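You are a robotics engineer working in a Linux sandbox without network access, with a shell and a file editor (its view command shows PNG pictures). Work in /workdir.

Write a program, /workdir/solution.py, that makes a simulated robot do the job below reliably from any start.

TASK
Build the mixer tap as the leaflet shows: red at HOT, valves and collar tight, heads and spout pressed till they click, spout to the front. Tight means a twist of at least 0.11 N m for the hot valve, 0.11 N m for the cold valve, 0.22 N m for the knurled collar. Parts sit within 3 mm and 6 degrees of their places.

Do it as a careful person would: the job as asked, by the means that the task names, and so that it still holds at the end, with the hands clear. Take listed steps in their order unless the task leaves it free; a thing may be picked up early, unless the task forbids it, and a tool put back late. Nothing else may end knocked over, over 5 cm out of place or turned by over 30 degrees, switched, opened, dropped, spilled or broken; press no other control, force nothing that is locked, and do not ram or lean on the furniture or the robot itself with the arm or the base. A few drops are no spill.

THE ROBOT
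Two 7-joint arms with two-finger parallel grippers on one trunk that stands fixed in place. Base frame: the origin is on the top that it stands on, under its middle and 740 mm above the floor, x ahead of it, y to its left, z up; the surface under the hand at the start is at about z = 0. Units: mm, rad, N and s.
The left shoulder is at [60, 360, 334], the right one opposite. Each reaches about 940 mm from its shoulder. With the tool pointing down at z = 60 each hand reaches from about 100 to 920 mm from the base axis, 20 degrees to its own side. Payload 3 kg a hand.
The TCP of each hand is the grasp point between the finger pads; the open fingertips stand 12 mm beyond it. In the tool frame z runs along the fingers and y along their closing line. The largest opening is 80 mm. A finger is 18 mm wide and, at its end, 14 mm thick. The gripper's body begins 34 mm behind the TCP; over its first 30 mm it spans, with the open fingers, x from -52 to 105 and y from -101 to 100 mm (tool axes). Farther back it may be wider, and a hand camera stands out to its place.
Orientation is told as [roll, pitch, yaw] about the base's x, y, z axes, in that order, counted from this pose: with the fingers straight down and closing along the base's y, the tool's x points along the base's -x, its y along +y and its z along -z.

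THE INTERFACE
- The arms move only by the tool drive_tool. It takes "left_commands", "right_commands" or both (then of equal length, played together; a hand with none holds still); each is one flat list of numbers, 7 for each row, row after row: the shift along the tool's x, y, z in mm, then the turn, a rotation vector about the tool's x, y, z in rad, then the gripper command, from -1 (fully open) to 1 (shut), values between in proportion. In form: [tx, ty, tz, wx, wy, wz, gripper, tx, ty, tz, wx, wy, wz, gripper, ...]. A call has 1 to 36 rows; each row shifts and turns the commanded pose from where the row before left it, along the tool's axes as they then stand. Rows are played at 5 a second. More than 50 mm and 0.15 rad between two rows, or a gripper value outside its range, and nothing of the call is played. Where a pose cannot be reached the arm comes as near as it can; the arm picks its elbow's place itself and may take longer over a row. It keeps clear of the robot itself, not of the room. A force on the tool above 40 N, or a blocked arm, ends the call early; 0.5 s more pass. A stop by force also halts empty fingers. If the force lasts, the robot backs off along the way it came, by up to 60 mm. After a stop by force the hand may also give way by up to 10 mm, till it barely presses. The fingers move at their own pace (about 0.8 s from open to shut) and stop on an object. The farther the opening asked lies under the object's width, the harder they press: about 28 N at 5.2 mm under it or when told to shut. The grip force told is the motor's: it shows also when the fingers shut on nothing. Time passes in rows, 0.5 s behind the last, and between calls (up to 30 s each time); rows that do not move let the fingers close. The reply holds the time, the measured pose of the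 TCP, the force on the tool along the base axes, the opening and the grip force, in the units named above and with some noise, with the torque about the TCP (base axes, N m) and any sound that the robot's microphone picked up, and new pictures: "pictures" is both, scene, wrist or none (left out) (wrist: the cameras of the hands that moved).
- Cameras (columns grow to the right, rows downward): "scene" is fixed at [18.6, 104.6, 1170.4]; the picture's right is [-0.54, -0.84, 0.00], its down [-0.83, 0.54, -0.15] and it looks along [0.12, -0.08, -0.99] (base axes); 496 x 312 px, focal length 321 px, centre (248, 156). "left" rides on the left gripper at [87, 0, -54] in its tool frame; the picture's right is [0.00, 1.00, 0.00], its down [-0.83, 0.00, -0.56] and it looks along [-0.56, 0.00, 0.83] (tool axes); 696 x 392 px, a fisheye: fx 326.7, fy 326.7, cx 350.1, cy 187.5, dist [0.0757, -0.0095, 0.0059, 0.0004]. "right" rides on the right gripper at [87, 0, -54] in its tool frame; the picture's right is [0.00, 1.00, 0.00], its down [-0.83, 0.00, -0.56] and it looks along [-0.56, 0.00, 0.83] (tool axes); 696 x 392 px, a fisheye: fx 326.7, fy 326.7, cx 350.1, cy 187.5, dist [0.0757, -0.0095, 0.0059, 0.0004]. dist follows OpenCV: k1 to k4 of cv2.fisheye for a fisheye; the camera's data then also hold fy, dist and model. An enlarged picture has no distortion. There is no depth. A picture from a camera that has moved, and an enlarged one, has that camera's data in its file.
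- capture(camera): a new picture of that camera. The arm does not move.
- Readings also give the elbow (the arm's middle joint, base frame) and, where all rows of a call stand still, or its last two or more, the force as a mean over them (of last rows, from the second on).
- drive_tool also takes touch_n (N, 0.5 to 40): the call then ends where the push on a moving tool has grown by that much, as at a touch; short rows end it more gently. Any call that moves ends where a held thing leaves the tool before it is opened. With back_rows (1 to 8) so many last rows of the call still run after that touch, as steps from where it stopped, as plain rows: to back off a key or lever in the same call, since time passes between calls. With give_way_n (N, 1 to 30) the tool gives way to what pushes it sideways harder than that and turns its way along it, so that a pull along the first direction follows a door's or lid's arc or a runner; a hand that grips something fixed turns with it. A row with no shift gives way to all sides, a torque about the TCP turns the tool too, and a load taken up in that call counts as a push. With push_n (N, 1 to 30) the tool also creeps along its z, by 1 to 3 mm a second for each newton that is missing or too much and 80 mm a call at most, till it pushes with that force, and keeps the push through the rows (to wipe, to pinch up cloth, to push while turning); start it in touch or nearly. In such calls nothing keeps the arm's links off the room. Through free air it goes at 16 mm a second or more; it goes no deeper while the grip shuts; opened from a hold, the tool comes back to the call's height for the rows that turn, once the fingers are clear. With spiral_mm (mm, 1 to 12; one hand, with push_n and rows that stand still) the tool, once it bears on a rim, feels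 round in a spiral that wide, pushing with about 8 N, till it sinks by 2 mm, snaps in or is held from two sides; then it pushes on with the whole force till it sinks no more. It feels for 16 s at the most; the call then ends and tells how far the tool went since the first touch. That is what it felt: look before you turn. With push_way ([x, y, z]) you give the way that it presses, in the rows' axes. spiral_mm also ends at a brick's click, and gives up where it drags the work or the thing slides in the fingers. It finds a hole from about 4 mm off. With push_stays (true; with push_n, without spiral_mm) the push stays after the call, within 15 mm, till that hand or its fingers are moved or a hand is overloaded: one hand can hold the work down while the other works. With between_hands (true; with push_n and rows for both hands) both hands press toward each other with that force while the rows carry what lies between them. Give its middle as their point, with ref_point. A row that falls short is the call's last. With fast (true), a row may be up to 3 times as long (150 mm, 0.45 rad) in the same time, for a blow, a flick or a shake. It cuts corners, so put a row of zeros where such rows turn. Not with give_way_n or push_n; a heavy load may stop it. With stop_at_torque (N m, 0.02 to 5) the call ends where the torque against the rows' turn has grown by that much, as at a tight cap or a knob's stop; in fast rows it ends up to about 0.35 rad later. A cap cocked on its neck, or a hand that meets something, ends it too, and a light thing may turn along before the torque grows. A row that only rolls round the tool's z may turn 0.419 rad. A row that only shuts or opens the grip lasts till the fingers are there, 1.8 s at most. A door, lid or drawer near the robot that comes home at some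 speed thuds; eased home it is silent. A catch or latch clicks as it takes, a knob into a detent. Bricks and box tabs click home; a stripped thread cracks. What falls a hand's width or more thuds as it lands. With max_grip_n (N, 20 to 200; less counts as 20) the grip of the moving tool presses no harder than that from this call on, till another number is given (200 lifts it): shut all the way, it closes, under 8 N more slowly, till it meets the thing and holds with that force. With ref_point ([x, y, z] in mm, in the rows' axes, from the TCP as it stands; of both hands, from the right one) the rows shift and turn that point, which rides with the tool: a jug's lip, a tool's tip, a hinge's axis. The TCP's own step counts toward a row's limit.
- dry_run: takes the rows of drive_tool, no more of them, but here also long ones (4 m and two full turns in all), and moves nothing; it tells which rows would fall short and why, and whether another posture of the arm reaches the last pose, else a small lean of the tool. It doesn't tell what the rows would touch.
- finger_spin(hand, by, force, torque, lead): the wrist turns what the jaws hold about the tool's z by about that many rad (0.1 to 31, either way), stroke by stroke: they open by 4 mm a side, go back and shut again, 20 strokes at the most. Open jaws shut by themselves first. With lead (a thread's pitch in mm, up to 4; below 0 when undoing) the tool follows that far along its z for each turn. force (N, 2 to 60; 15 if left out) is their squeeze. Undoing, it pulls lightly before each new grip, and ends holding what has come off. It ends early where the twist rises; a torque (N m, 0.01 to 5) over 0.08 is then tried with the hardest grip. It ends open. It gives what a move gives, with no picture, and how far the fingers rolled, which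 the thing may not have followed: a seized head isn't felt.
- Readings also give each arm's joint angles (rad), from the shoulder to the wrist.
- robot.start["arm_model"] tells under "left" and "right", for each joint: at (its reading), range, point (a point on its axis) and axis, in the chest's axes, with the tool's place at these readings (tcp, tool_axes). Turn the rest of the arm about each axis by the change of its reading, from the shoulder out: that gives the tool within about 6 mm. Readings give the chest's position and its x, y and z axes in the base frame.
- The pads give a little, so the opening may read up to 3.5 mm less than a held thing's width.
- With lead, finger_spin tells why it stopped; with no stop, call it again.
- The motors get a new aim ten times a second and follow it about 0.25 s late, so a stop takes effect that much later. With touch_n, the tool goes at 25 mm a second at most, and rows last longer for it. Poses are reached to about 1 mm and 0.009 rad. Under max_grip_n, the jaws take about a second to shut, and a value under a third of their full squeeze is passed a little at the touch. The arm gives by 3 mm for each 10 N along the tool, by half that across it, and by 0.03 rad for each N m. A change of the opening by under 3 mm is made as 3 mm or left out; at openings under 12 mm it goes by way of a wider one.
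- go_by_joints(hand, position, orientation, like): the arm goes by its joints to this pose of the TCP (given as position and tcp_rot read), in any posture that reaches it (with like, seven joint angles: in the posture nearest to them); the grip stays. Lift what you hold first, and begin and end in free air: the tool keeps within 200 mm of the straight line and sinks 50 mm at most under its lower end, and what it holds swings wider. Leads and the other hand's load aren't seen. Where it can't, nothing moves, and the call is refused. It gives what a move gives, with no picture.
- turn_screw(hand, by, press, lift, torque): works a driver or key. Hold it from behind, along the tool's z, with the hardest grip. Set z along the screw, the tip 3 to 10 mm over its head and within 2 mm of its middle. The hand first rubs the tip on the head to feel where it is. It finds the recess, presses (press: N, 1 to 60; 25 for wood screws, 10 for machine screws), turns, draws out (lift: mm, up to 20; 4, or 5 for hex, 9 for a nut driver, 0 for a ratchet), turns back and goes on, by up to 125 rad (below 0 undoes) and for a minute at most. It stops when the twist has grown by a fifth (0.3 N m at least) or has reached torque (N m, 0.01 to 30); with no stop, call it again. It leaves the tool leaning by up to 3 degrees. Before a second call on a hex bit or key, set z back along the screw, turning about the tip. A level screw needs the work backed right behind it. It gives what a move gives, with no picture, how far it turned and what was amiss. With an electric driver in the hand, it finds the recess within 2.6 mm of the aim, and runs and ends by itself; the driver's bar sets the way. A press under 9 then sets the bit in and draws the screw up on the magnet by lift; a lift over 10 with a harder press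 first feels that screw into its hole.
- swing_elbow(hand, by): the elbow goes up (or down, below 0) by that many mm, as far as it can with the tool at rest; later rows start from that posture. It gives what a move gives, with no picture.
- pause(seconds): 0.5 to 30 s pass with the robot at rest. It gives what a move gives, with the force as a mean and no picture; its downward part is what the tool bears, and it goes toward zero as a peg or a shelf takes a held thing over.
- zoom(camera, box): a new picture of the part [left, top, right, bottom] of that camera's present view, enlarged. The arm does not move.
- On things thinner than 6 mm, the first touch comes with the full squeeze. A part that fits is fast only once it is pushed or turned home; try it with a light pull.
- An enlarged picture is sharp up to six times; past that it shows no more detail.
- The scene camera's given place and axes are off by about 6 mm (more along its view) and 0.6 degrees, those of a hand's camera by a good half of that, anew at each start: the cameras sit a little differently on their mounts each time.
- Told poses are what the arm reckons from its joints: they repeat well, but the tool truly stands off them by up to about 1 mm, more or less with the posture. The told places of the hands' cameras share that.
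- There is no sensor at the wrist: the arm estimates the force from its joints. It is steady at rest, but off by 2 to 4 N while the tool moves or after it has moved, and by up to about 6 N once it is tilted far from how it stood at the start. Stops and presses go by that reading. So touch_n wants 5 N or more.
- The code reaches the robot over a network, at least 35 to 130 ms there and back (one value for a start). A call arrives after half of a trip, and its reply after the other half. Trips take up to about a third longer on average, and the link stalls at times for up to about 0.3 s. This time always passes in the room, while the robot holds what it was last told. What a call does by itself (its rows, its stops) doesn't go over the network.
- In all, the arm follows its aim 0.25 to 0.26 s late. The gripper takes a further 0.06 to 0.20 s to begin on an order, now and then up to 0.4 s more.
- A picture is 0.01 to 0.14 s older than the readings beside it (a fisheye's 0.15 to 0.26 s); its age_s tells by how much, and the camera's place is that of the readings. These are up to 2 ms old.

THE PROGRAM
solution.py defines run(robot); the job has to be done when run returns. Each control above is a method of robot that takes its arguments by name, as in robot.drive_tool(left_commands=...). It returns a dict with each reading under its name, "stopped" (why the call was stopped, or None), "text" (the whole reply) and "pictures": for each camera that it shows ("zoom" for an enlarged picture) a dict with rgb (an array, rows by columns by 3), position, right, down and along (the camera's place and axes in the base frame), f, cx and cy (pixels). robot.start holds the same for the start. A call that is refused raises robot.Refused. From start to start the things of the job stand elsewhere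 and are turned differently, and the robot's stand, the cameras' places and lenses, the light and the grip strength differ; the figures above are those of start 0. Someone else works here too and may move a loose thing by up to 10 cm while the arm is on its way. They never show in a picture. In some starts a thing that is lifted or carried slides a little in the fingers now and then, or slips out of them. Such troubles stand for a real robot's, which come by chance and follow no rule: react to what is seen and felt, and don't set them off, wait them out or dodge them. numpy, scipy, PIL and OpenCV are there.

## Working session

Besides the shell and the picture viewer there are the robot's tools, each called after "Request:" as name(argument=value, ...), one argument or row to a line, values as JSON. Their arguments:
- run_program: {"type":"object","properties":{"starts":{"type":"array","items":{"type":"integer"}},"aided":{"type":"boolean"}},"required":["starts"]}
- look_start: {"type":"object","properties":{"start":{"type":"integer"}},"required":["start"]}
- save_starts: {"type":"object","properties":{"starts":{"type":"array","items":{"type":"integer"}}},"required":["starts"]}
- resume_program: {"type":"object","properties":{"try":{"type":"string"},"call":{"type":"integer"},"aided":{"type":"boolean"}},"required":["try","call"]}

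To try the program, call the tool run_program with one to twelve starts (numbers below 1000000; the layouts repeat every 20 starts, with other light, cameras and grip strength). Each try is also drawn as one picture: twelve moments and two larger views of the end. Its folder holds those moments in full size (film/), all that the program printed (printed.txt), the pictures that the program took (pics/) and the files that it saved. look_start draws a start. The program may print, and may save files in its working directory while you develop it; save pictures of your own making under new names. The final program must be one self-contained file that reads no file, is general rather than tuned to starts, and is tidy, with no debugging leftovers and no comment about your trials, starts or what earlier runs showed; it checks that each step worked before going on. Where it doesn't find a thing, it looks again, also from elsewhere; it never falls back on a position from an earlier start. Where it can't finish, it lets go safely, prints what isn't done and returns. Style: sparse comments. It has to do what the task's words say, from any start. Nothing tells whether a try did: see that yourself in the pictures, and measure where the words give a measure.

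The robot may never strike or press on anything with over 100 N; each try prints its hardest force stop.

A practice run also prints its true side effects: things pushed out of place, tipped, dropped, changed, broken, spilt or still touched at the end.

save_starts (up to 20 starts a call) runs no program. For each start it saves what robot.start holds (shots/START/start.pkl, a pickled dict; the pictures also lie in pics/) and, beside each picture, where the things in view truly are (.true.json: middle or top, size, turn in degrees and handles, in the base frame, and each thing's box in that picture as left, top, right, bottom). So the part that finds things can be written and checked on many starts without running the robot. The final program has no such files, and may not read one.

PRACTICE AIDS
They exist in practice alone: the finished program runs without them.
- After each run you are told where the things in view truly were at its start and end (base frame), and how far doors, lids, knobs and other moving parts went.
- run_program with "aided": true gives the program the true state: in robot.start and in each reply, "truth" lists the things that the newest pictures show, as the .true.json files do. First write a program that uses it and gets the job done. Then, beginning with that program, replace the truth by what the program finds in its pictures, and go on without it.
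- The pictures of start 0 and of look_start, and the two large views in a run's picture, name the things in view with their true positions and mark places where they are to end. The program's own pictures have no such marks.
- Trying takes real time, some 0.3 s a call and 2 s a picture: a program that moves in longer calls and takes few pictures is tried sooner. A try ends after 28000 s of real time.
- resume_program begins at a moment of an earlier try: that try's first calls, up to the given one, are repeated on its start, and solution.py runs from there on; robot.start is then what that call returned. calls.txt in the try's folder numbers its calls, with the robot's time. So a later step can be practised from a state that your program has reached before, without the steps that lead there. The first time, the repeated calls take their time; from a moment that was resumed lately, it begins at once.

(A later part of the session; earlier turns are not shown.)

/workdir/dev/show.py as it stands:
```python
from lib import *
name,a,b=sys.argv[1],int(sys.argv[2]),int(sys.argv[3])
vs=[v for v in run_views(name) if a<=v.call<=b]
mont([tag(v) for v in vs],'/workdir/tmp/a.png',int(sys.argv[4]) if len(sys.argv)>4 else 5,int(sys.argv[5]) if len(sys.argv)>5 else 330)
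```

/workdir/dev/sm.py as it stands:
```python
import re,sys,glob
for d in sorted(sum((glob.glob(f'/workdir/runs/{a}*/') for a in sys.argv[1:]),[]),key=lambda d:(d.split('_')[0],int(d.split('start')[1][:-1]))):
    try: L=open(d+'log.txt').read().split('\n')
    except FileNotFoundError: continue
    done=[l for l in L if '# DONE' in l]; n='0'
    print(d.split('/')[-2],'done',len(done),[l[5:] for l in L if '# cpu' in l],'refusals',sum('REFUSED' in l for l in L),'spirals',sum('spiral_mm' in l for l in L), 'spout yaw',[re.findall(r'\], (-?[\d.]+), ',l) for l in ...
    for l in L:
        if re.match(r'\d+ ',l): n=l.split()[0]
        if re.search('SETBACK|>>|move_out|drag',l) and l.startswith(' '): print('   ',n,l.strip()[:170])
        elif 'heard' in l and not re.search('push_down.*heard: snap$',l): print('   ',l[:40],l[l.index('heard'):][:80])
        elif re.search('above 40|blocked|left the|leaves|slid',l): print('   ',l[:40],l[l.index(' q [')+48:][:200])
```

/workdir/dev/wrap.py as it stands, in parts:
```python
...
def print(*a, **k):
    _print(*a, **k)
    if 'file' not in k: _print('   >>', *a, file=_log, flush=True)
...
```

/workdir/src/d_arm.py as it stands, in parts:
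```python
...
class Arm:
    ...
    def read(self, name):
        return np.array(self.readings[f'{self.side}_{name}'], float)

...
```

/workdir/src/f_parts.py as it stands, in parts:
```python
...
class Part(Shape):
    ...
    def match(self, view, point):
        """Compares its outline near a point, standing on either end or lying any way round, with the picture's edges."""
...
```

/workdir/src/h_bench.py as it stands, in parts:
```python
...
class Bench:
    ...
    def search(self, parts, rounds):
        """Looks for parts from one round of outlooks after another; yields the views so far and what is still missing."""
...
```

Request:
run_program(
  starts=[2,3,7,12,16,19],
  aided=true,
)

```text
start 2: the program ran to its end; ended at 1748 s after 1158 calls; force stops 0; side effects: mx bush on the floor; picture: runs/033_start2/film.png
truly, at the start (base frame, mm): valve shroud middle [112.0, 108.0, 22.0], turned 117.0 degrees; valve shroud middle [384.0, 203.0, 22.0], turned -145.0 degrees; spout bush middle [148.0, 224.0, 13.0], turned -162.0 degrees; hot valve middle [442.0, 341.0, 11.0], turned 73.0 degrees; hot tap head middle [400.0, -371.0, 16.0], turned -119.0 degrees; cold valve middle [315.0, 263.0, 33.0], turned -90.0 degrees; cold tap head middle [289.0, -351.0, 16.0], turned -76.0 degrees; knurled collar middle [131.0, -226.0, 10.0], turned -77.0 degrees; swan neck spout middle [317.0, -250.0, 115.0], turned -90.0 degrees; leaflet middle [594.0, 8.0, 133.0], turned -71.0 degrees
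truly, at the end (base frame, mm): valve shroud middle [275.0, -90.0, 104.0], turned -9.0 degrees; valve shroud middle [274.0, 90.0, 104.0], turned 119.0 degrees; spout bush middle [-724.0, 1277.0, -726.0], turned -123.0 degrees; hot tap head middle [275.0, 90.0, 143.0], turned 87.0 degrees; cold tap head middle [275.0, -90.0, 143.0], turned 73.0 degrees; knurled collar middle [131.0, -226.0, 10.0], turned -77.0 degrees; swan neck spout middle [317.0, -250.0, 115.0], turned -90.0 degrees
Stopped: the bush is not where it was. Not fitted: bush, collar, spout.

start 3: the program ran to its end; ended at 1313 s after 831 calls; force stops 0; side effects: none; picture: runs/033_start3/film.png
truly, at the start (base frame, mm): valve shroud middle [416.0, 249.0, 22.0], turned -103.0 degrees; valve shroud middle [420.0, 374.0, 22.0], turned 26.0 degrees; spout bush middle [125.0, 577.0, 13.0], turned -53.0 degrees; hot valve middle [315.0, 518.0, 33.0], turned -90.0 degrees; hot tap head middle [311.0, -173.0, 16.0], turned -98.0 degrees; cold valve middle [329.0, 398.0, 12.0], turned 39.0 degrees; cold tap head middle [195.0, -134.0, 16.0], turned 166.0 degrees; knurled collar middle [108.0, -18.0, 10.0], turned -129.0 degrees; swan neck spout middle [317.0, -50.0, 115.0], turned -90.0 degrees; leaflet middle [578.0, 194.0, 133.0], turned -94.0 degrees
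truly, at the end (base frame, mm): valve shroud middle [446.0, 253.0, 20.0], turned 94.0 degrees; valve shroud middle [276.0, 110.0, 104.0], turned 2.0 degrees; spout bush middle [446.0, 296.0, 14.0], turned -169.0 degrees; hot valve middle [275.0, 290.0, 113.0], turned -100.0 degrees; hot tap head middle [275.0, 290.0, 143.0], turned -82.0 degrees; cold tap head middle [275.0, 110.0, 143.0], turned 166.0 degrees; knurled collar middle [108.0, -18.0, 10.0], turned -129.0 degrees; swan neck spout middle [317.0, -50.0, 115.0], turned -90.0 degrees
Stopped: no hand can get at the bush. Not fitted: bush, collar, spout.

start 7: the program ran to its end; ended at 901 s after 521 calls; force stops 0; side effects: none; picture: runs/033_start7/film.png
truly, at the start (base frame, mm): valve shroud middle [371.0, 166.0, 22.0], turned 5.0 degrees; valve shroud middle [149.0, 253.0, 22.0], turned -2.0 degrees; spout bush middle [110.0, 122.0, 13.0], turned -8.0 degrees; hot valve middle [315.0, 418.0, 33.0], turned -90.0 degrees; hot tap head middle [431.0, -225.0, 16.0], turned -89.0 degrees; cold valve middle [315.0, 363.0, 33.0], turned -90.0 degrees; cold tap head middle [134.0, -128.0, 16.0], turned -127.0 degrees; knurled collar middle [161.0, 11.0, 10.0], turned -90.0 degrees; swan neck spout middle [317.0, -150.0, 115.0], turned -90.0 degrees; leaflet middle [543.0, 196.0, 133.0], turned -86.0 degrees; thread tape reel middle [740.0, -410.0, 8.0], turned -90.0 degrees
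truly, at the end (base frame, mm): valve shroud middle [276.0, 190.0, 104.0], turned -11.0 degrees; valve shroud middle [276.0, 11.0, 104.0], turned 52.0 degrees; spout bush middle [110.0, 122.0, 13.0], turned -8.0 degrees; hot valve middle [275.0, 190.0, 113.0], turned -84.0 degrees; hot tap head middle [275.0, 190.0, 143.0], turned -104.0 degrees; cold valve middle [275.0, 10.0, 113.0], turned -106.0 degrees; cold tap head middle [130.0, -142.0, 21.0], turned -108.0 degrees; knurled collar middle [150.0, 34.0, 10.0], turned -74.0 degrees; swan neck spout middle [317.0, -150.0, 115.0], turned -90.0 degrees
Stopped: no hand can get at the cold head. Not fitted: cold head, bush, collar, spout.

start 12: the program ran to its end; ended at 1385 s after 811 calls; force stops 0; side effects: mx shroud0 was dropped, not set down; mx shroud1 was dropped, not set down; mx knob hot was dropped, not set down; picture: runs/033_start12/film.png
truly, at the start (base frame, mm): valve shroud middle [430.0, 220.0, 22.0], turned -117.0 degrees; valve shroud middle [364.0, 133.0, 22.0], turned 157.0 degrees; spout bush middle [104.0, 209.0, 13.0], turned -149.0 degrees; hot valve middle [315.0, 418.0, 33.0], turned -90.0 degrees; hot tap head middle [324.0, -260.0, 16.0], turned -81.0 degrees; cold valve middle [315.0, 363.0, 33.0], turned -90.0 degrees; cold tap head middle [188.0, -241.0, 16.0], turned -117.0 degrees; knurled collar middle [101.0, -9.0, 10.0], turned -122.0 degrees; swan neck spout middle [317.0, -150.0, 115.0], turned -90.0 degrees; leaflet middle [614.0, 35.0, 133.0], turned -102.0 degrees
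truly, at the end (base frame, mm): valve shroud middle [276.0, 10.0, 104.0], turned 121.0 degrees; valve shroud middle [276.0, 191.0, 104.0], turned -155.0 degrees; spout bush middle [95.0, 273.0, 13.0], turned -36.0 degrees; hot tap head middle [275.0, 190.0, 143.0], turned 93.0 degrees; cold tap head middle [275.0, 10.0, 143.0], turned -149.0 degrees; knurled collar middle [101.0, -9.0, 10.0], turned -122.0 degrees; swan neck spout middle [317.0, -150.0, 115.0], turned -90.0 degrees
Stopped: no hand can get at the bush. Not fitted: bush, collar, spout.

start 16: the program ran to its end; ended at 938 s after 600 calls; force stops 0; side effects: mx shroud0 on the floor; picture: runs/033_start16/film.png
truly, at the start (base frame, mm): valve shroud middle [80.0, 134.0, 22.0], turned -34.0 degrees; valve shroud middle [464.0, 243.0, 22.0], turned 94.0 degrees; spout bush middle [370.0, 232.0, 13.0], turned -101.0 degrees; hot valve middle [413.0, 551.0, 11.0], turned 21.0 degrees; hot tap head middle [358.0, -241.0, 16.0], turned -118.0 degrees; cold valve middle [315.0, 363.0, 33.0], turned -90.0 degrees; cold tap head middle [105.0, -190.0, 16.0], turned -130.0 degrees; knurled collar middle [114.0, -97.0, 10.0], turned -105.0 degrees; swan neck spout middle [317.0, -150.0, 115.0], turned -90.0 degrees; leaflet middle [605.0, 54.0, 133.0], turned -91.0 degrees; thread tape reel middle [740.0, -410.0, 8.0], turned -90.0 degrees
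truly, at the end (base frame, mm): valve shroud middle [464.0, 243.0, 22.0], turned 94.0 degrees; spout bush middle [370.0, 232.0, 13.0], turned -101.0 degrees; hot valve middle [275.0, 190.0, 113.0], turned -102.0 degrees; hot tap head middle [358.0, -241.0, 16.0], turned -118.0 degrees; cold valve middle [275.0, 10.0, 113.0], turned -113.0 degrees; cold tap head middle [105.0, -190.0, 16.0], turned -130.0 degrees; knurled collar middle [114.0, -97.0, 10.0], turned -105.0 degrees; swan neck spout middle [317.0, -150.0, 115.0], turned -90.0 degrees
Stopped: no hand can get at the hot shroud. Not fitted: hot shroud, cold shroud, hot head, cold head, bush, collar, spout.

start 19: the program ran to its end; ended at 1033 s after 657 calls; force stops 0; side effects: none; picture: runs/033_start19/film.png
truly, at the start (base frame, mm): valve shroud middle [185.0, 260.0, 22.0], turned 35.0 degrees; valve shroud middle [167.0, -41.0, 22.0], turned -151.0 degrees; spout bush middle [115.0, 176.0, 13.0], turned 140.0 degrees; hot valve middle [233.0, 332.0, 11.0], turned -76.0 degrees; hot tap head middle [347.0, -390.0, 16.0], turned -51.0 degrees; cold valve middle [315.0, 263.0, 33.0], turned -90.0 degrees; cold tap head middle [246.0, -321.0, 16.0], turned -58.0 degrees; knurled collar middle [208.0, -252.0, 10.0], turned -87.0 degrees; swan neck spout middle [317.0, -250.0, 115.0], turned -90.0 degrees; leaflet middle [562.0, -32.0, 133.0], turned -101.0 degrees; thread tape reel middle [740.0, -510.0, 8.0], turned -90.0 degrees
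truly, at the end (base frame, mm): valve shroud middle [275.0, 90.0, 104.0], turned 14.0 degrees; valve shroud middle [125.0, -163.0, 20.0], turned -37.0 degrees; spout bush middle [115.0, 176.0, 13.0], turned 140.0 degrees; hot valve middle [275.0, 90.0, 113.0], turned -136.0 degrees; hot tap head middle [347.0, -390.0, 16.0], turned -51.0 degrees; cold valve middle [275.0, -90.0, 113.0], turned 134.0 degrees; cold tap head middle [246.0, -321.0, 16.0], turned -58.0 degrees; knurled collar middle [208.0, -252.0, 10.0], turned -87.0 degrees; swan neck spout middle [317.0, -250.0, 115.0], turned -90.0 degrees
Stopped: no hand can get at the cold shroud. Not fitted: cold shroud, hot head, cold head, bush, collar, spout.
```

```bash
cd /workdir; python dev/sm.py 033 | cut -c1-110 | sed 's/# SETBACK//; s/set_opening.*heard/heard/'
```

```text
033_start2 done 6 ['cpu 328.05'] refusals 7 spirals 2 spout yaw []
    279 # move_out hot valve -0.16
    488 heard: thud
    488  TEST DROP cold shroud at [203.  -4. 183.]
    502 # move_out cold shroud -0.9
    502 # move_out cold shroud -0.99
    502 # move_out cold shroud -1.29
    502 # move_out cold shroud -1.95
    502 # move_out cold shroud -2.01
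    534  no hand can get at the cold shroud
    534 # move_out cold shroud -0.05
    540  the cold shroud is not where it was
    554 # move_out cold shroud -0.06
    558  the cold shroud is not where it was
    580 # move_out cold shroud -0.05
    609  the cold shroud has moved
    659  TEST DROP hot head at [ 495. -294.  105.]
    667 # move_out hot head -0.11
    688 # move_out hot head -0.05
    693  the hot head has moved
    693 # move_out hot head -0.05
    772  TEST DROP cold head at [ 382. -399.  105.]
    781 # move_out cold head -0.09
    860 heard: thud
    861 rest<_dropping_bring pause    heard: heard: thud
    861  TEST DROP bush at [257.  54. 234.]
    907 # move_out bush -1.02
    914  the bush has moved
    914 # move_out bush -1.43
    914 # move_out bush -1.46
    919  the bush has moved
    919 # move_out bush -0.82
    919 # move_out bush -1.79
    930  the bush has moved
    930 # move_out bush -1.49
    940  the bush is not where it was
    985 # move_out bush -1.2
    992  the bush is not where it was
    1037 # move_out bush -1.2
    1044  the bush is not where it was
    1089 # move_out bush -1.2
    1096  the bush is not where it was
    1141 # move_out bush -1.2
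    1148  the bush is not where it was
    1148 >> Stopped: the bush is not where it was. Not fitted: bush, collar, spout.
033_start3 done 6 ['cpu 430.92'] refusals 3 spirals 1 spout yaw []
    229 # move_out cold valve -2.48
    246  no free spot for the cold valve
    246  the cold valve cannot be brought to its seat
    255 # move_out cold valve -2.65
    445 heard: thud
    445  TEST DROP hot shroud at [382. 325. 154.]
    496 # move_out hot shroud -0.08
    508 jump<travel<take_up go_by l  782.9 [ topped (left hand): the held thing left the tool; the commanded p
    508  the hot shroud slipped out of the fingers
    559 # move_out hot shroud -0.36
    637 heard: thud
    637  TEST DROP cold shroud at [378. 239. 129.]
    784  the bush is not where it was
    820 heard: thud
    820  TEST DROP bush at [370. 348. 143.]
    827 # move_out bush -1.52
    827 # move_out bush -1.67
    827 # move_out bush -1.99
    827 # move_out bush -2.53
    827 # move_out bush -2.66
    827  no hand can get at the bush
    827 # move_out bush -3.02
    827 # move_out bush -3.52
    827 # move_out bush -3.67
    827 # move_out bush -4.04
    827 # move_out bush -4.52
    827  no hand can get at the bush
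    827 # move_out bush -4.74
    827 # move_out bush -5.01
    827 # move_out bush -5.53
    827 # move_out bush -5.67
    827 # move_out bush -6.01
    827  no hand can get at the bush
    827 # move_out bush -6.53
    827 # move_out bush -6.7
    827 # move_out bush -6.99
    827 # move_out bush -7.53
    827 # move_out bush -7.66
    827  no hand can get at the bush
    827 # move_out bush -8.03
    827 # move_out bush -8.53
    827 # move_out bush -8.71
    827 # move_out bush -9.04
    827 # move_out bush -9.53
    827  no hand can get at the bush
    827 # move_out bush -8.06
    827 # move_out bush -9.66
    827 # move_out bush -10.05
    827 # move_out bush -10.55
    827 # move_out bush -10.7
    827  no hand can get at the bush
    827 # move_out bush -10.99
    827 # move_out bush -11.53
    827 # move_out bush -12.03
    827 # move_out bush -11.71
    827 # move_out bush -12.54
    827  no hand can get at the bush
    827 >> Stopped: no hand can get at the bush. Not fitted: bush, collar, spout.
033_start7 done 5 ['cpu 453.89'] refusals 0 spirals 3 spout yaw []
    387 # move_out cold shroud -2.25
    511 heard: thud
    511  TEST DROP cold head at [174. -30. 160.]
    520 # move_out cold head -0.41
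    520 # move_out cold head -0.45
    520 # move_out cold head -0.58
    520 # move_out cold head -0.59
    520 # move_out cold head -1.0
    520  no hand can get at the cold head
    520 # move_out cold head -0.72
    520 # move_out cold head -1.14
    520 # move_out cold head -1.39
    520 # move_out cold head -1.19
    520 # move_out cold head -1.46
    520  no hand can get at the cold head
    520 # move_out cold head -1.51
    520 # move_out cold head -1.59
    520 # move_out cold head -1.6
    520 # move_out cold head -1.68
    520 # move_out cold head -1.59
    520  no hand can get at the cold head
    520 # move_out cold head -1.73
    520 # move_out cold head -1.82
    520 # move_out cold head -1.96
    520 # move_out cold head -2.08
    520 # move_out cold head -2.44
    520  no hand can get at the cold head
    520 # move_out cold head -2.16
    520 # move_out cold head -2.5
    520 # move_out cold head -2.13
    520 # move_out cold head -2.49
    520 # move_out cold head -2.55
    520  no hand can get at the cold head
    520 # move_out cold head -2.63
    520 # move_out cold head -2.67
    520 # move_out cold head -2.84
    520 # move_out cold head -2.94
    520 # move_out cold head -2.96
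    520  no hand can get at the cold head
    520 # move_out cold head -2.79
    520 # move_out cold head -3.42
    520 # move_out cold head -3.38
    520 # move_out cold head -3.46
    520 # move_out cold head -3.53
    520  no hand can get at the cold head
    520 # move_out cold head -3.5
    520 # move_out cold head -3.19
    520 # move_out cold head -3.51
    520 # move_out cold head -3.56
    520 # move_out cold head -3.63
    520  no hand can get at the cold head
    520 >> Stopped: no hand can get at the cold head. Not fitted: cold head, bush, collar, spout.
033_start12 done 6 ['cpu 462.74'] refusals 4 spirals 1 spout yaw []
    96 heard: thud
    96  TEST DROP hot valve at [273. 274. 157.]
    107 # move_out hot valve -2.43
    437 heard: thud
    437  TEST DROP hot shroud at [317. 149. 134.]
    484 # move_out hot shroud -0.52
    484 # move_out hot shroud -0.63
    484 # move_out hot shroud -0.75
    509 # move_out hot shroud -0.05
    541 # move_out hot shroud -0.05
    568  no hand can get at the hot shroud
    620 heard: thud, thud
    620  TEST DROP cold shroud at [394. 149. 167.]
    662  no free way for the right arm
    696 heard: thud
    696  TEST DROP hot head at [ 481. -196.  168.]
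    796 heard: thud
    796  TEST DROP bush at [156. 208. 173.]
    806  no hand can get at the bush
    806  no hand can get at the bush
    806  no hand can get at the bush
    806  no hand can get at the bush
    806  no hand can get at the bush
    806  no hand can get at the bush
    806  no hand can get at the bush
    806  no hand can get at the bush
    806 >> Stopped: no hand can get at the bush. Not fitted: bush, collar, spout.
033_start16 done 2 ['cpu 318.87'] refusals 0 spirals 0 spout yaw []
    446 heard: thud, thud
    447 rest<_dropping_bring pause    heard: heard: thud, thud, thud
    447  TEST DROP hot shroud at [205. 119. 199.]
    539 # move_out hot shroud -1.66
    543  the hot shroud is not where it was
    599  no hand can get at the hot shroud
    599  no hand can get at the hot shroud
    599  no hand can get at the hot shroud
    599  no hand can get at the hot shroud
    599  no hand can get at the hot shroud
    599  no hand can get at the hot shroud
    599  no hand can get at the hot shroud
    599 >> Stopped: no hand can get at the hot shroud. Not fitted: hot shroud, cold shroud, hot head, cold hea
033_start19 done 3 ['cpu 467.18'] refusals 2 spirals 0 spout yaw []
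    277 # move_out hot valve -0.85
    486 heard: thud
    486  TEST DROP hot shroud at [236. 182. 173.]
    528 # move_out hot shroud -0.3
    607 heard: thud, thud
    607  TEST DROP cold shroud at [226. -73. 200.]
    654 # move_out cold shroud -0.06
    654 # move_out cold shroud -0.66
    654 # move_out cold shroud -1.06
    654 # move_out cold shroud -1.06
    654 # move_out cold shroud -1.36
    654  no hand can get at the cold shroud
    654 # move_out cold shroud -1.42
    654 # move_out cold shroud -1.52
    654 # move_out cold shroud -1.66
    654 # move_out cold shroud -2.04
    654 # move_out cold shroud -2.06
    654  no hand can get at the cold shroud
    654 # move_out cold shroud -2.25
    654 # move_out cold shroud -2.43
    654 # move_out cold shroud -2.61
    654 # move_out cold shroud -2.69
    654 # move_out cold shroud -3.06
    654  no hand can get at the cold shroud
    654 # move_out cold shroud -3.18
    654 # move_out cold shroud -3.19
    654 # move_out cold shroud -3.43
    654 # move_out cold shroud -3.58
    654 # move_out cold shroud -3.69
    654  no hand can get at the cold shroud
    654 # move_out cold shroud -4.06
    654 # move_out cold shroud -4.1
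    654 # move_out cold shroud -4.16
    654 # move_out cold shroud -4.45
    654 # move_out cold shroud -4.6
    654  no hand can get at the cold shroud
    654 # move_out cold shroud -4.68
    654 # move_out cold shroud -5.16
    654 # move_out cold shroud -5.13
    654 # move_out cold shroud -5.35
    654 # move_out cold shroud -5.42
    654  no hand can get at the cold shroud
    654 # move_out cold shroud -5.62
    654 # move_out cold shroud -5.65
    654 # move_out cold shroud -6.08
    654 # move_out cold shroud -6.13
    654 # move_out cold shroud -6.43
    654  no hand can get at the cold shroud
    654 # move_out cold shroud -6.44
    654 # move_out cold shroud -6.66
    654 # move_out cold shroud -6.61
    654 # move_out cold shroud -7.09
    654 # move_out cold shroud -7.15
    654  no hand can get at the cold shroud
    654 >> Stopped: no hand can get at the cold shroud. Not fitted: cold shroud, hot head, cold head, bush, co
```

```bash
cd /workdir && python - <<'E'
s=open('dev/sm.py').read()
s=s.replace("""        if re.search('SETBACK|>>|move_out|drag',l) and l.startswith(' '): print('   ',n,l.strip()[:170])""","""        if re.search('SETBACK|>>|move_out|drag|# nudge',l) and l.startswith(' '):
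            key=(n,re.sub(r'[-\\d.]+','',l))
            if key not in seen: print('   ',n,l.strip().replace('# SETBACK ','').replace('# ','')[:100])
            seen.add(key)
        elif 'thud' in l and '_dropping' in l: pass""").replace("; n='0'","; n='0'; seen=set()").replace("'above 40|blocked|left the|leaves|slid'","'above 40|blocked|leaves|slid'")
open('dev/sm.py','w').write(s)
E
cat > dev/nt.py <<'E'
import sys,re
r,a,b=sys.argv[1],int(sys.argv[2]),int(sys.argv[3]); n=0; pat=sys.argv[4] if len(sys.argv)>4 else None
for l in open(f'/workdir/runs/{r}/log.txt'):
    if re.match(r'\d+ ',l): n=int(l.split()[0])
    if a<=n<=b:
        if l.startswith(' '):
            m=re.search(r'# seen \[.*?\] (-?[\d.]+)',l)
            if not m or float(m[1])>.45: print(n,re.sub(r'\s+',' ',l)[:150])
        elif pat and re.search(pat,l): print(re.sub(r' q \[.*?\]|\{.*?\}|Tz \S+','',l.strip())[:170])
E
python dev/nt.py 033_start3 445 790 'set_opening<take<.* w [1-4]|push_down|line<lower'
```

```text
445  # SETBACK TEST DROP hot shroud at [382. 325. 154.] 
458  # seen [350. 592. 15.] 0.65 [337.95 586.2 20. ] [0.38 0.92 0. ] [0.35, 0.35, 0.55, 0.53] 
472  # seen [352. 604. 15.] 0.61 [343.52 584.32 20. ] [0.38 0.92 0. ] [0.57, 0.57, 0.57, 0.71] 
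482  # seen [236. 314. 30.] 0.5 [248.07 286.08 78. ] [-1. 0. 0.] [0.31, 0.45, 0.6, 0.66] 
488  # seen [398. -18. 30.] 0.5 [393.95 -19.73 20. ] [-0. -1. 0.] [0.33, 0.33, 0.52, 0.57] 
490  # seen [352. -18. 30.] 0.52 [348.87 -44.38 20. ] [1. 0. 0.] [0.26, 0.26, 0.53, 0.59] 
496  # ===== hot shroud -0.08 
496  # move_out hot shroud -0.08 
501  # look hot shroud 0.75 [338.41 587.3 20. ] [0.46 1.1 0. ] [ 0. 0. -1.] [0.38 0.92 0. ] 
505 set_opening<take<move_out drive l  776.4 [349.8, 615.6, 20.0] [-0.003, 0.846, 1.175] F [0.4, -0.1, -0.6]  w 41.1
508  # SETBACK the hot shroud slipped out of the fingers 
515  # seen [486. 694. 15.] 0.61 [493.18 707.2 20. ] [-0.61 -0.79 0. ] [0.58, 0.58, 0.56, 0.69] 
535  # seen [222. 278. 15.] 0.49 [238.66 293.04 78. ] [-1. 0. 0.] [0.29, 0.45, 0.57, 0.64] 
545  # seen [314. 516. 30.] 0.5 [344.07 526.08 20. ] [-1. 0. 0.] [0.36, 0.36, 0.44, 0.58] 
547  # seen [464. 668. 30.] 0.53 [493.71 707.93 20. ] [-0.61 -0.79 0. ] [0.43, 0.43, 0.55, 0.64] 
549  # seen [314. 462. 30.] 0.54 [345.21 451.9 20. ] [-1. 0. 0.] [0.35, 0.35, 0.46, 0.58] 
551  # seen [482. 700. 15.] 0.61 [493.15 707.32 20. ] [-0.61 -0.79 0. ] [0.58, 0.58, 0.55, 0.68] 
559  # ===== hot shroud -0.36 
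559  # move_out hot shroud -0.36 
565  # look hot shroud 0.71 [492. 707. 20.] [-1.17 -0.2 0. ] [-0. -0. -1.] [-0.61 -0.79 0. ] 
571 set_opening<take<move_out drive l  871.8 [473.6, 683.1, 19.9] [0.005, -0.504, 0.915] F [-1.3, 0.0, 0.5]  w 40.3
581 line<lower<put_down drive l  888.8 [489.9, 580.3, 33.2] [0.009, 1.065, 0.66] F [-0.7, 0.6, -1.0]  w 40.3 stopped in row 7 (left hand): the force on the tool changed b
583  # ===== hot shroud -1.61 
587  # look hot shroud 0.74 [489.36 580.22 0. ] [-0.61 -0.18 0. ] [ 1. -0. 0.] [0. 0. 1.] 
597 set_opening<take<fetch drive l  906.9 [489.3, 579.8, 38.2] [-0.003, 0.597, -0.133] F [-0.6, -1.7, -1.3]  w 40.0
601  # hold 0.99 [ 1.18 0.04 -1.06] [ 0.12 -0.65 0.01] TRUE off [-0.2 -0.1 -0.3] tilt 0 vs 0 
605  # hold 0.91 [ 1.01 0.07 -0.86] [ 0.08 -0.48 -0. ] TRUE off [ 0. 0.7 -0.6] tilt 0 vs 0 
612 line<lower<insert drive l  930.5 [273.8, 290.2, 120.2] [-0.002, 0.595, -0.129] F [-1.3, -1.9, -1.2]  w 40.0 stopped in row 34 (left hand): the force on the tool chang
612  # short [-0.7 0.08 0. ] 
616  # DONE hot shroud [273.88 290.18 82. ] ([274.0, 290.0, 104.0], 20.0, 0, [82.0, 125.0]) 
616  # ===== cold shroud -0.25 
625  # look cold shroud 0.97 [416.16 249.72 0. ] [-0.33 1.26 0. ] [1. 0.01 0. ] [0. 0. 1.] 
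629 set_opening<take<fetch drive r  957.4 [415.9, 249.8, 37.3] [0.002, -0.007, -2.6] F [1.1, 0.7, -2.0]  w 40.0
633  # hold 0.99 [-0.01 -0.07 0.16] [ 0.1 -0.5 -0. ] TRUE off [-0.3 0.6 0. ] tilt 0 vs 0 
637  # SETBACK TEST DROP cold shroud at [378. 239. 129.] 
646  # seen [448. 248. 15.] 0.68 [426.29 250.38 20. ] [0.99 0.13 0. ] [0.48, 0.48, 0.49, 0.57] 
656  # seen [452. 246. 15.] 0.69 [425.71 251.03 20. ] [1. 0. 0.] [0.5, 0.5, 0.5, 0.63] 
674  # seen [256. 242. 15.] 0.56 [262.22 235.45 101. ] [1. 0. 0.] [0.25, 0.25, 0.4, 0.5] 
676  # seen [260. 152. 15.] 0.5 [262.06 146.09 101. ] [0.99 0.13 0. ] [0.27, 0.27, 0.38, 0.49] 
678  # seen [228. 288. 30.] 0.81 [273.47 290.01 81. ] [0. 0. 1.] [0.61, 0.62, 0.07, 0.67] 
678  # ===== cold shroud -2.68 
685  # look cold shroud 0.65 [272.62 290.25 81. ] [-0.85 0.24 0. ] [1. 0. 0.] [0. 0. 1.] 
689 set_opening<take<fetch drive r  1065.5 [272.3, 290.2, 119.1] [-0.004, 0.002, 2.753] F [2.4, -0.1, 0.9]  w 39.6
693  # hold 1.0 [ 0.96 0.05 -1.13] [ 0.12 -0.37 -0. ] TRUE off [ 0.6 -0.1 -0.9] tilt 0 vs 0 
698  # hold 1.0 [ 0.74 0.04 -1.04] [ 0.12 -0.11 -0. ] TRUE off [ 0.4 -0.7 -0.9] tilt 1 vs 0 
702 line<lower<insert drive r  1088.8 [275.0, 110.1, 118.9] [0.0, 0.007, 2.492] F [2.1, -2.3, 3.0]  w 39.2
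702  # short [ 0.38 -0.1 -1.2 ] 
706  # DONE cold shroud [275.32 109.75 80.8 ] ([276.0, 110.0, 104.0], 2.0, 0, [82.0, 125.0]) 
706  # ===== hot head -0.99 
714  # look hot head 0.98 [ 310.49 -173.11 0. ] [0.63 0.67 0. ] [ 1. -0. 0.] [0. 0. 1.] 
718 set_opening<take<fetch drive r  1120.9 [310.3, -173.2, 19.1] [0.002, 0.005, 2.098] F [2.4, -1.1, 4.1]  w 42.2
722  # hold 0.73 [ 0.41 -0.09 -1.01] [ 0.2 -0.69 0.01] TRUE off [ 0. -0.1 -0.3] tilt 0 vs 0 
727  # hold 0.68 [-0.12 0.04 -0.26] [-0.01 -0.11 0.02] TRUE off [ 0.8 -0.1 -0.2] tilt 0 vs 0 
731 line<lower<insert drive r  1140.4 [274.6, 290.2, 156.2] [-0.004, 0.003, 2.358] F [1.0, -1.2, -0.4]  w 42.2 stopped in row 8 (right hand): the force on the tool change
732 push_down<lower<insert drive r  1145.3 [274.0, 289.9, 150.6] [-0.01, 0.004, 2.36] F [3.0, 0.3, 2.4]  w 42.2 the right tool went since the first touch: [-0.7, -0.3, -5
732  # short [-0.5 -0.2 5.2] 
733 push_down<insert drive r  1147.9 [273.9, 290.4, 145.2] [-0.011, 0.008, 2.36] F [3.3, -1.7, 27.9]  w 42.2 heard: snap
737  # DONE hot head [274.12 290.52 126.1 ] ([275.0, 290.0, 143.0], -82.0, 1, [126.0, 159.0]) 
737  # ===== cold head -0.58 
746  # look cold head 0.98 [ 194.79 -133.81 0. ] [0.64 0.39 0. ] [ 1. -0. 0.] [0. 0. 1.] 
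756 set_opening<take<fetch drive l  1177.9 [194.6, -134.2, 19.2] [0.0, -0.002, -1.183] F [0.4, 0.0, -0.1]  w 41.8
760  # hold 0.7 [-0.7 -0.26 -0.49] [ 0.5 -1.06 -0.03] TRUE off [ 0. 0.2 -0.4] tilt 0 vs 0 
765  # hold 0.76 [-0.07 -0.11 -0.43] [ 0.33 -0.27 -0.03] TRUE off [ 0.1 0.4 -0. ] tilt 0 vs 0 
773 line<lower<insert drive l  1198.3 [275.3, 109.7, 155.8] [0.002, -0.002, -1.171] F [0.6, -1.3, 0.0]  w 41.8 stopped in row 8 (left hand): the force on the tool changed
773  # short [ 0.31 -0.12 10.3 ] 
774 push_down<insert drive l  1200.8 [275.2, 109.5, 142.3] [0.002, -0.007, -1.171] F [-0.9, -0.2, 27.0]  w 41.8 heard: snap
778  # DONE cold head [275.16 109.69 123.1 ] ([275.0, 110.0, 143.0], 166.0, 0, [126.0, 159.0]) 
778  # ===== bush -1.72 
779 set_opening<take<fetch drive l  1209.0 [273.4, 111.1, 199.9] [0.0, 0.0, -1.178] F [-0.4, -0.6, -1.5]  w 44.8
784  # look bush 0.0 [125.57 580.69 0. ] [0.2 5.39 0. ] [1. 0.01 0. ] [0. 0. 1.] 
784  # SETBACK the bush is not where it was 
```

```bash
cd /workdir && python dev/nt.py 033_start2 488 612; python dev/show.py 033_start2 536 562 6 250
```

```text
488  # SETBACK TEST DROP cold shroud at [203. -4. 183.] 
502  # seen [ 66. 196. 15.] 0.76 [ 53.56 184.74 20. ] [0.87 0.5 0. ] [0.44, 0.44, 0.53, 0.57] 
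502  # ===== cold shroud None 
502  # move_out cold shroud -0.9 
502  # ===== cold shroud None 
502  # move_out cold shroud -0.99 
502  # ===== cold shroud None 
502  # move_out cold shroud -1.29 
502  # ===== cold shroud None 
502  # move_out cold shroud -1.95 
502  # ===== cold shroud None 
502  # move_out cold shroud -2.01 
510  # look cold shroud 0.71 [ 54.17 187.28 20. ] [0.6 2.53 0. ] [ 0. 0. -1.] [0.92 0.38 0. ] 
534  # SETBACK no hand can get at the cold shroud 
534  # ===== cold shroud -0.05 
534  # move_out cold shroud -0.05 
540  # look cold shroud 0.2 [265.88 452.01 0. ] [ -3.93 -0.02 -22.3 ] [1. 0. 0.] [0. 0. 1.] 
540  # SETBACK the cold shroud is not where it was 
546  # seen [254. 440. 15.] 0.64 [234.89 433.91 20. ] [0.92 0.38 0. ] [0.57, 0.57, 0.53, 0.69] 
554  # seen [256. 440. 15.] 0.74 [234.89 434.23 20. ] [0.92 0.38 0. ] [0.56, 0.56, 0.58, 0.69] 
554  # ===== cold shroud -0.06 
554  # move_out cold shroud -0.06 
558  # look cold shroud 0.13 [278.03 412.08 20. ] [ 43.13 -22.14 0. ] [-0. 0. -1.] [-0.13 0.99 0. ] 
558  # SETBACK the cold shroud is not where it was 
564  # seen [322. 424. 15.] 0.61 [300.12 416.68 20. ] [0.97 0.26 0. ] [0.55, 0.55, 0.58, 0.63] 
570  # seen [376. 234. 15.] 0.46 [341.64 261.52 20. ] [ 0.99 -0.13 0. ] [0.27, 0.27, 0.39, 0.47] 
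580  # seen [320. 424. 15.] 0.74 [298.26 418.87 20. ] [0.92 0.38 0. ] [0.48, 0.48, 0.54, 0.69] 
580  # ===== cold shroud -0.05 
580  # move_out cold shroud -0.05 
584  # look cold shroud 0.73 [298.56 418.13 20. ] [ 0.3 -0.74 0. ] [ 0. 0. -1.] [0.92 0.38 0. ] 
601  # ===== cold shroud -1.29 
609  # look cold shroud 0.99 [296.06 466.27 0. ] [5.79 5.69 0. ] [1. 0.01 0. ] [0. 0. 1.] 
609  # look cold shroud 0.99 [296.07 466.28 0. ] [0.01 0.01 0. ] [1. 0.01 0. ] [0. 0. 1.] 
609  # SETBACK the cold shroud has moved 
609  # ===== cold shroud -1.23 
536 jump<travel<take_up go_by l  800.6 [274.4, 429.8, 119.1] [-0.04, 1.253, 1.538] F [2.3, -2.0, -1.5]  w 57.9
537 jump<travel<take_up go_by l  802.2 [275.9, 438.1, 119.0] [-0.196, 1.213, 0.756] F [0.3, 0.8, -0.2]  w 57.9
538 jump<travel<take_up go_by l  803.9 [322.5, 473.7, 81.5] [-0.003, 0.852, 0.388] F [-1.6, -0.7, 0.7]  w 57.9
540  # look cold shroud 0.2 [265.88 452.01 0. ] [ -3.93 -0.02 -22.3 ] [1. 0. 0.] [0. 0. 1.] 
540  # SETBACK the cold shroud is not where it was 
541 jump<travel<take_up go_by l  807.8 [329.8, 540.1, 430.1] [-0.003, 0.599, 0.0] F [-0.3, 0.6, -0.2]  w 57.9
542 set_opening<look_down<find_again drive l  809.1 [330.0, 540.1, 429.9] [-0.004, 0.601, 0.0] F [-0.3, 0.4, -0.3]  w 80.0
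546 close_up<find_again zoom l
546  # seen [254. 440. 15.] 0.64 [234.89 433.91 20. ] [0.92 0.38 0. ] [0.57, 0.57, 0.53, 0.69] 
549 jump<travel<take_up go_by l  819.5 [329.7, 329.7, 430.3] [0.007, 0.599, 0.002] F [-0.9, 1.5, -0.4]  w 80.0
550 set_opening<look_down<find_again drive l  820.5 [329.7, 329.7, 430.2] [0.004, 0.599, 0.002] F [-0.6, 1.4, -0.4]  w 80.0
554  # seen [256. 440. 15.] 0.74 [234.89 434.23 20. ] [0.92 0.38 0. ] [0.56, 0.56, 0.58, 0.69] 
554  # ===== cold shroud -0.06 
554  # move_out cold shroud -0.06 
555 set_opening<take<move_out drive l  832.0 [329.7, 329.7, 430.2] [0.004, 0.599, 0.002] F [-0.7, 1.6, -0.5]  w 57.9
556 jump<travel<take_up go_by l  833.9 [287.4, 456.3, 79.5] [-0.002, 0.85, 0.388] F [1.3, 1.2, 0.5]  w 57.9
558  # look cold shroud 0.13 [278.03 412.08 20. ] [ 43.13 -22.14 0. ] [-0. 0. -1.] [-0.13 0.99 0. ] 
558  # SETBACK the cold shroud is not where it was 
559 jump<travel<take_up go_by l  837.7 [329.5, 330.0, 430.9] [-0.001, 0.595, 0.0] F [0.0, 0.6, -0.1]  w 57.9
560 set_opening<look_down<find_again drive l  839.0 [330.2, 329.8, 429.5] [-0.002, 0.598, 0.0] F [0.1, 0.9, 0.0]  w 80.0
562 picture<look_down<find_again captu l
```

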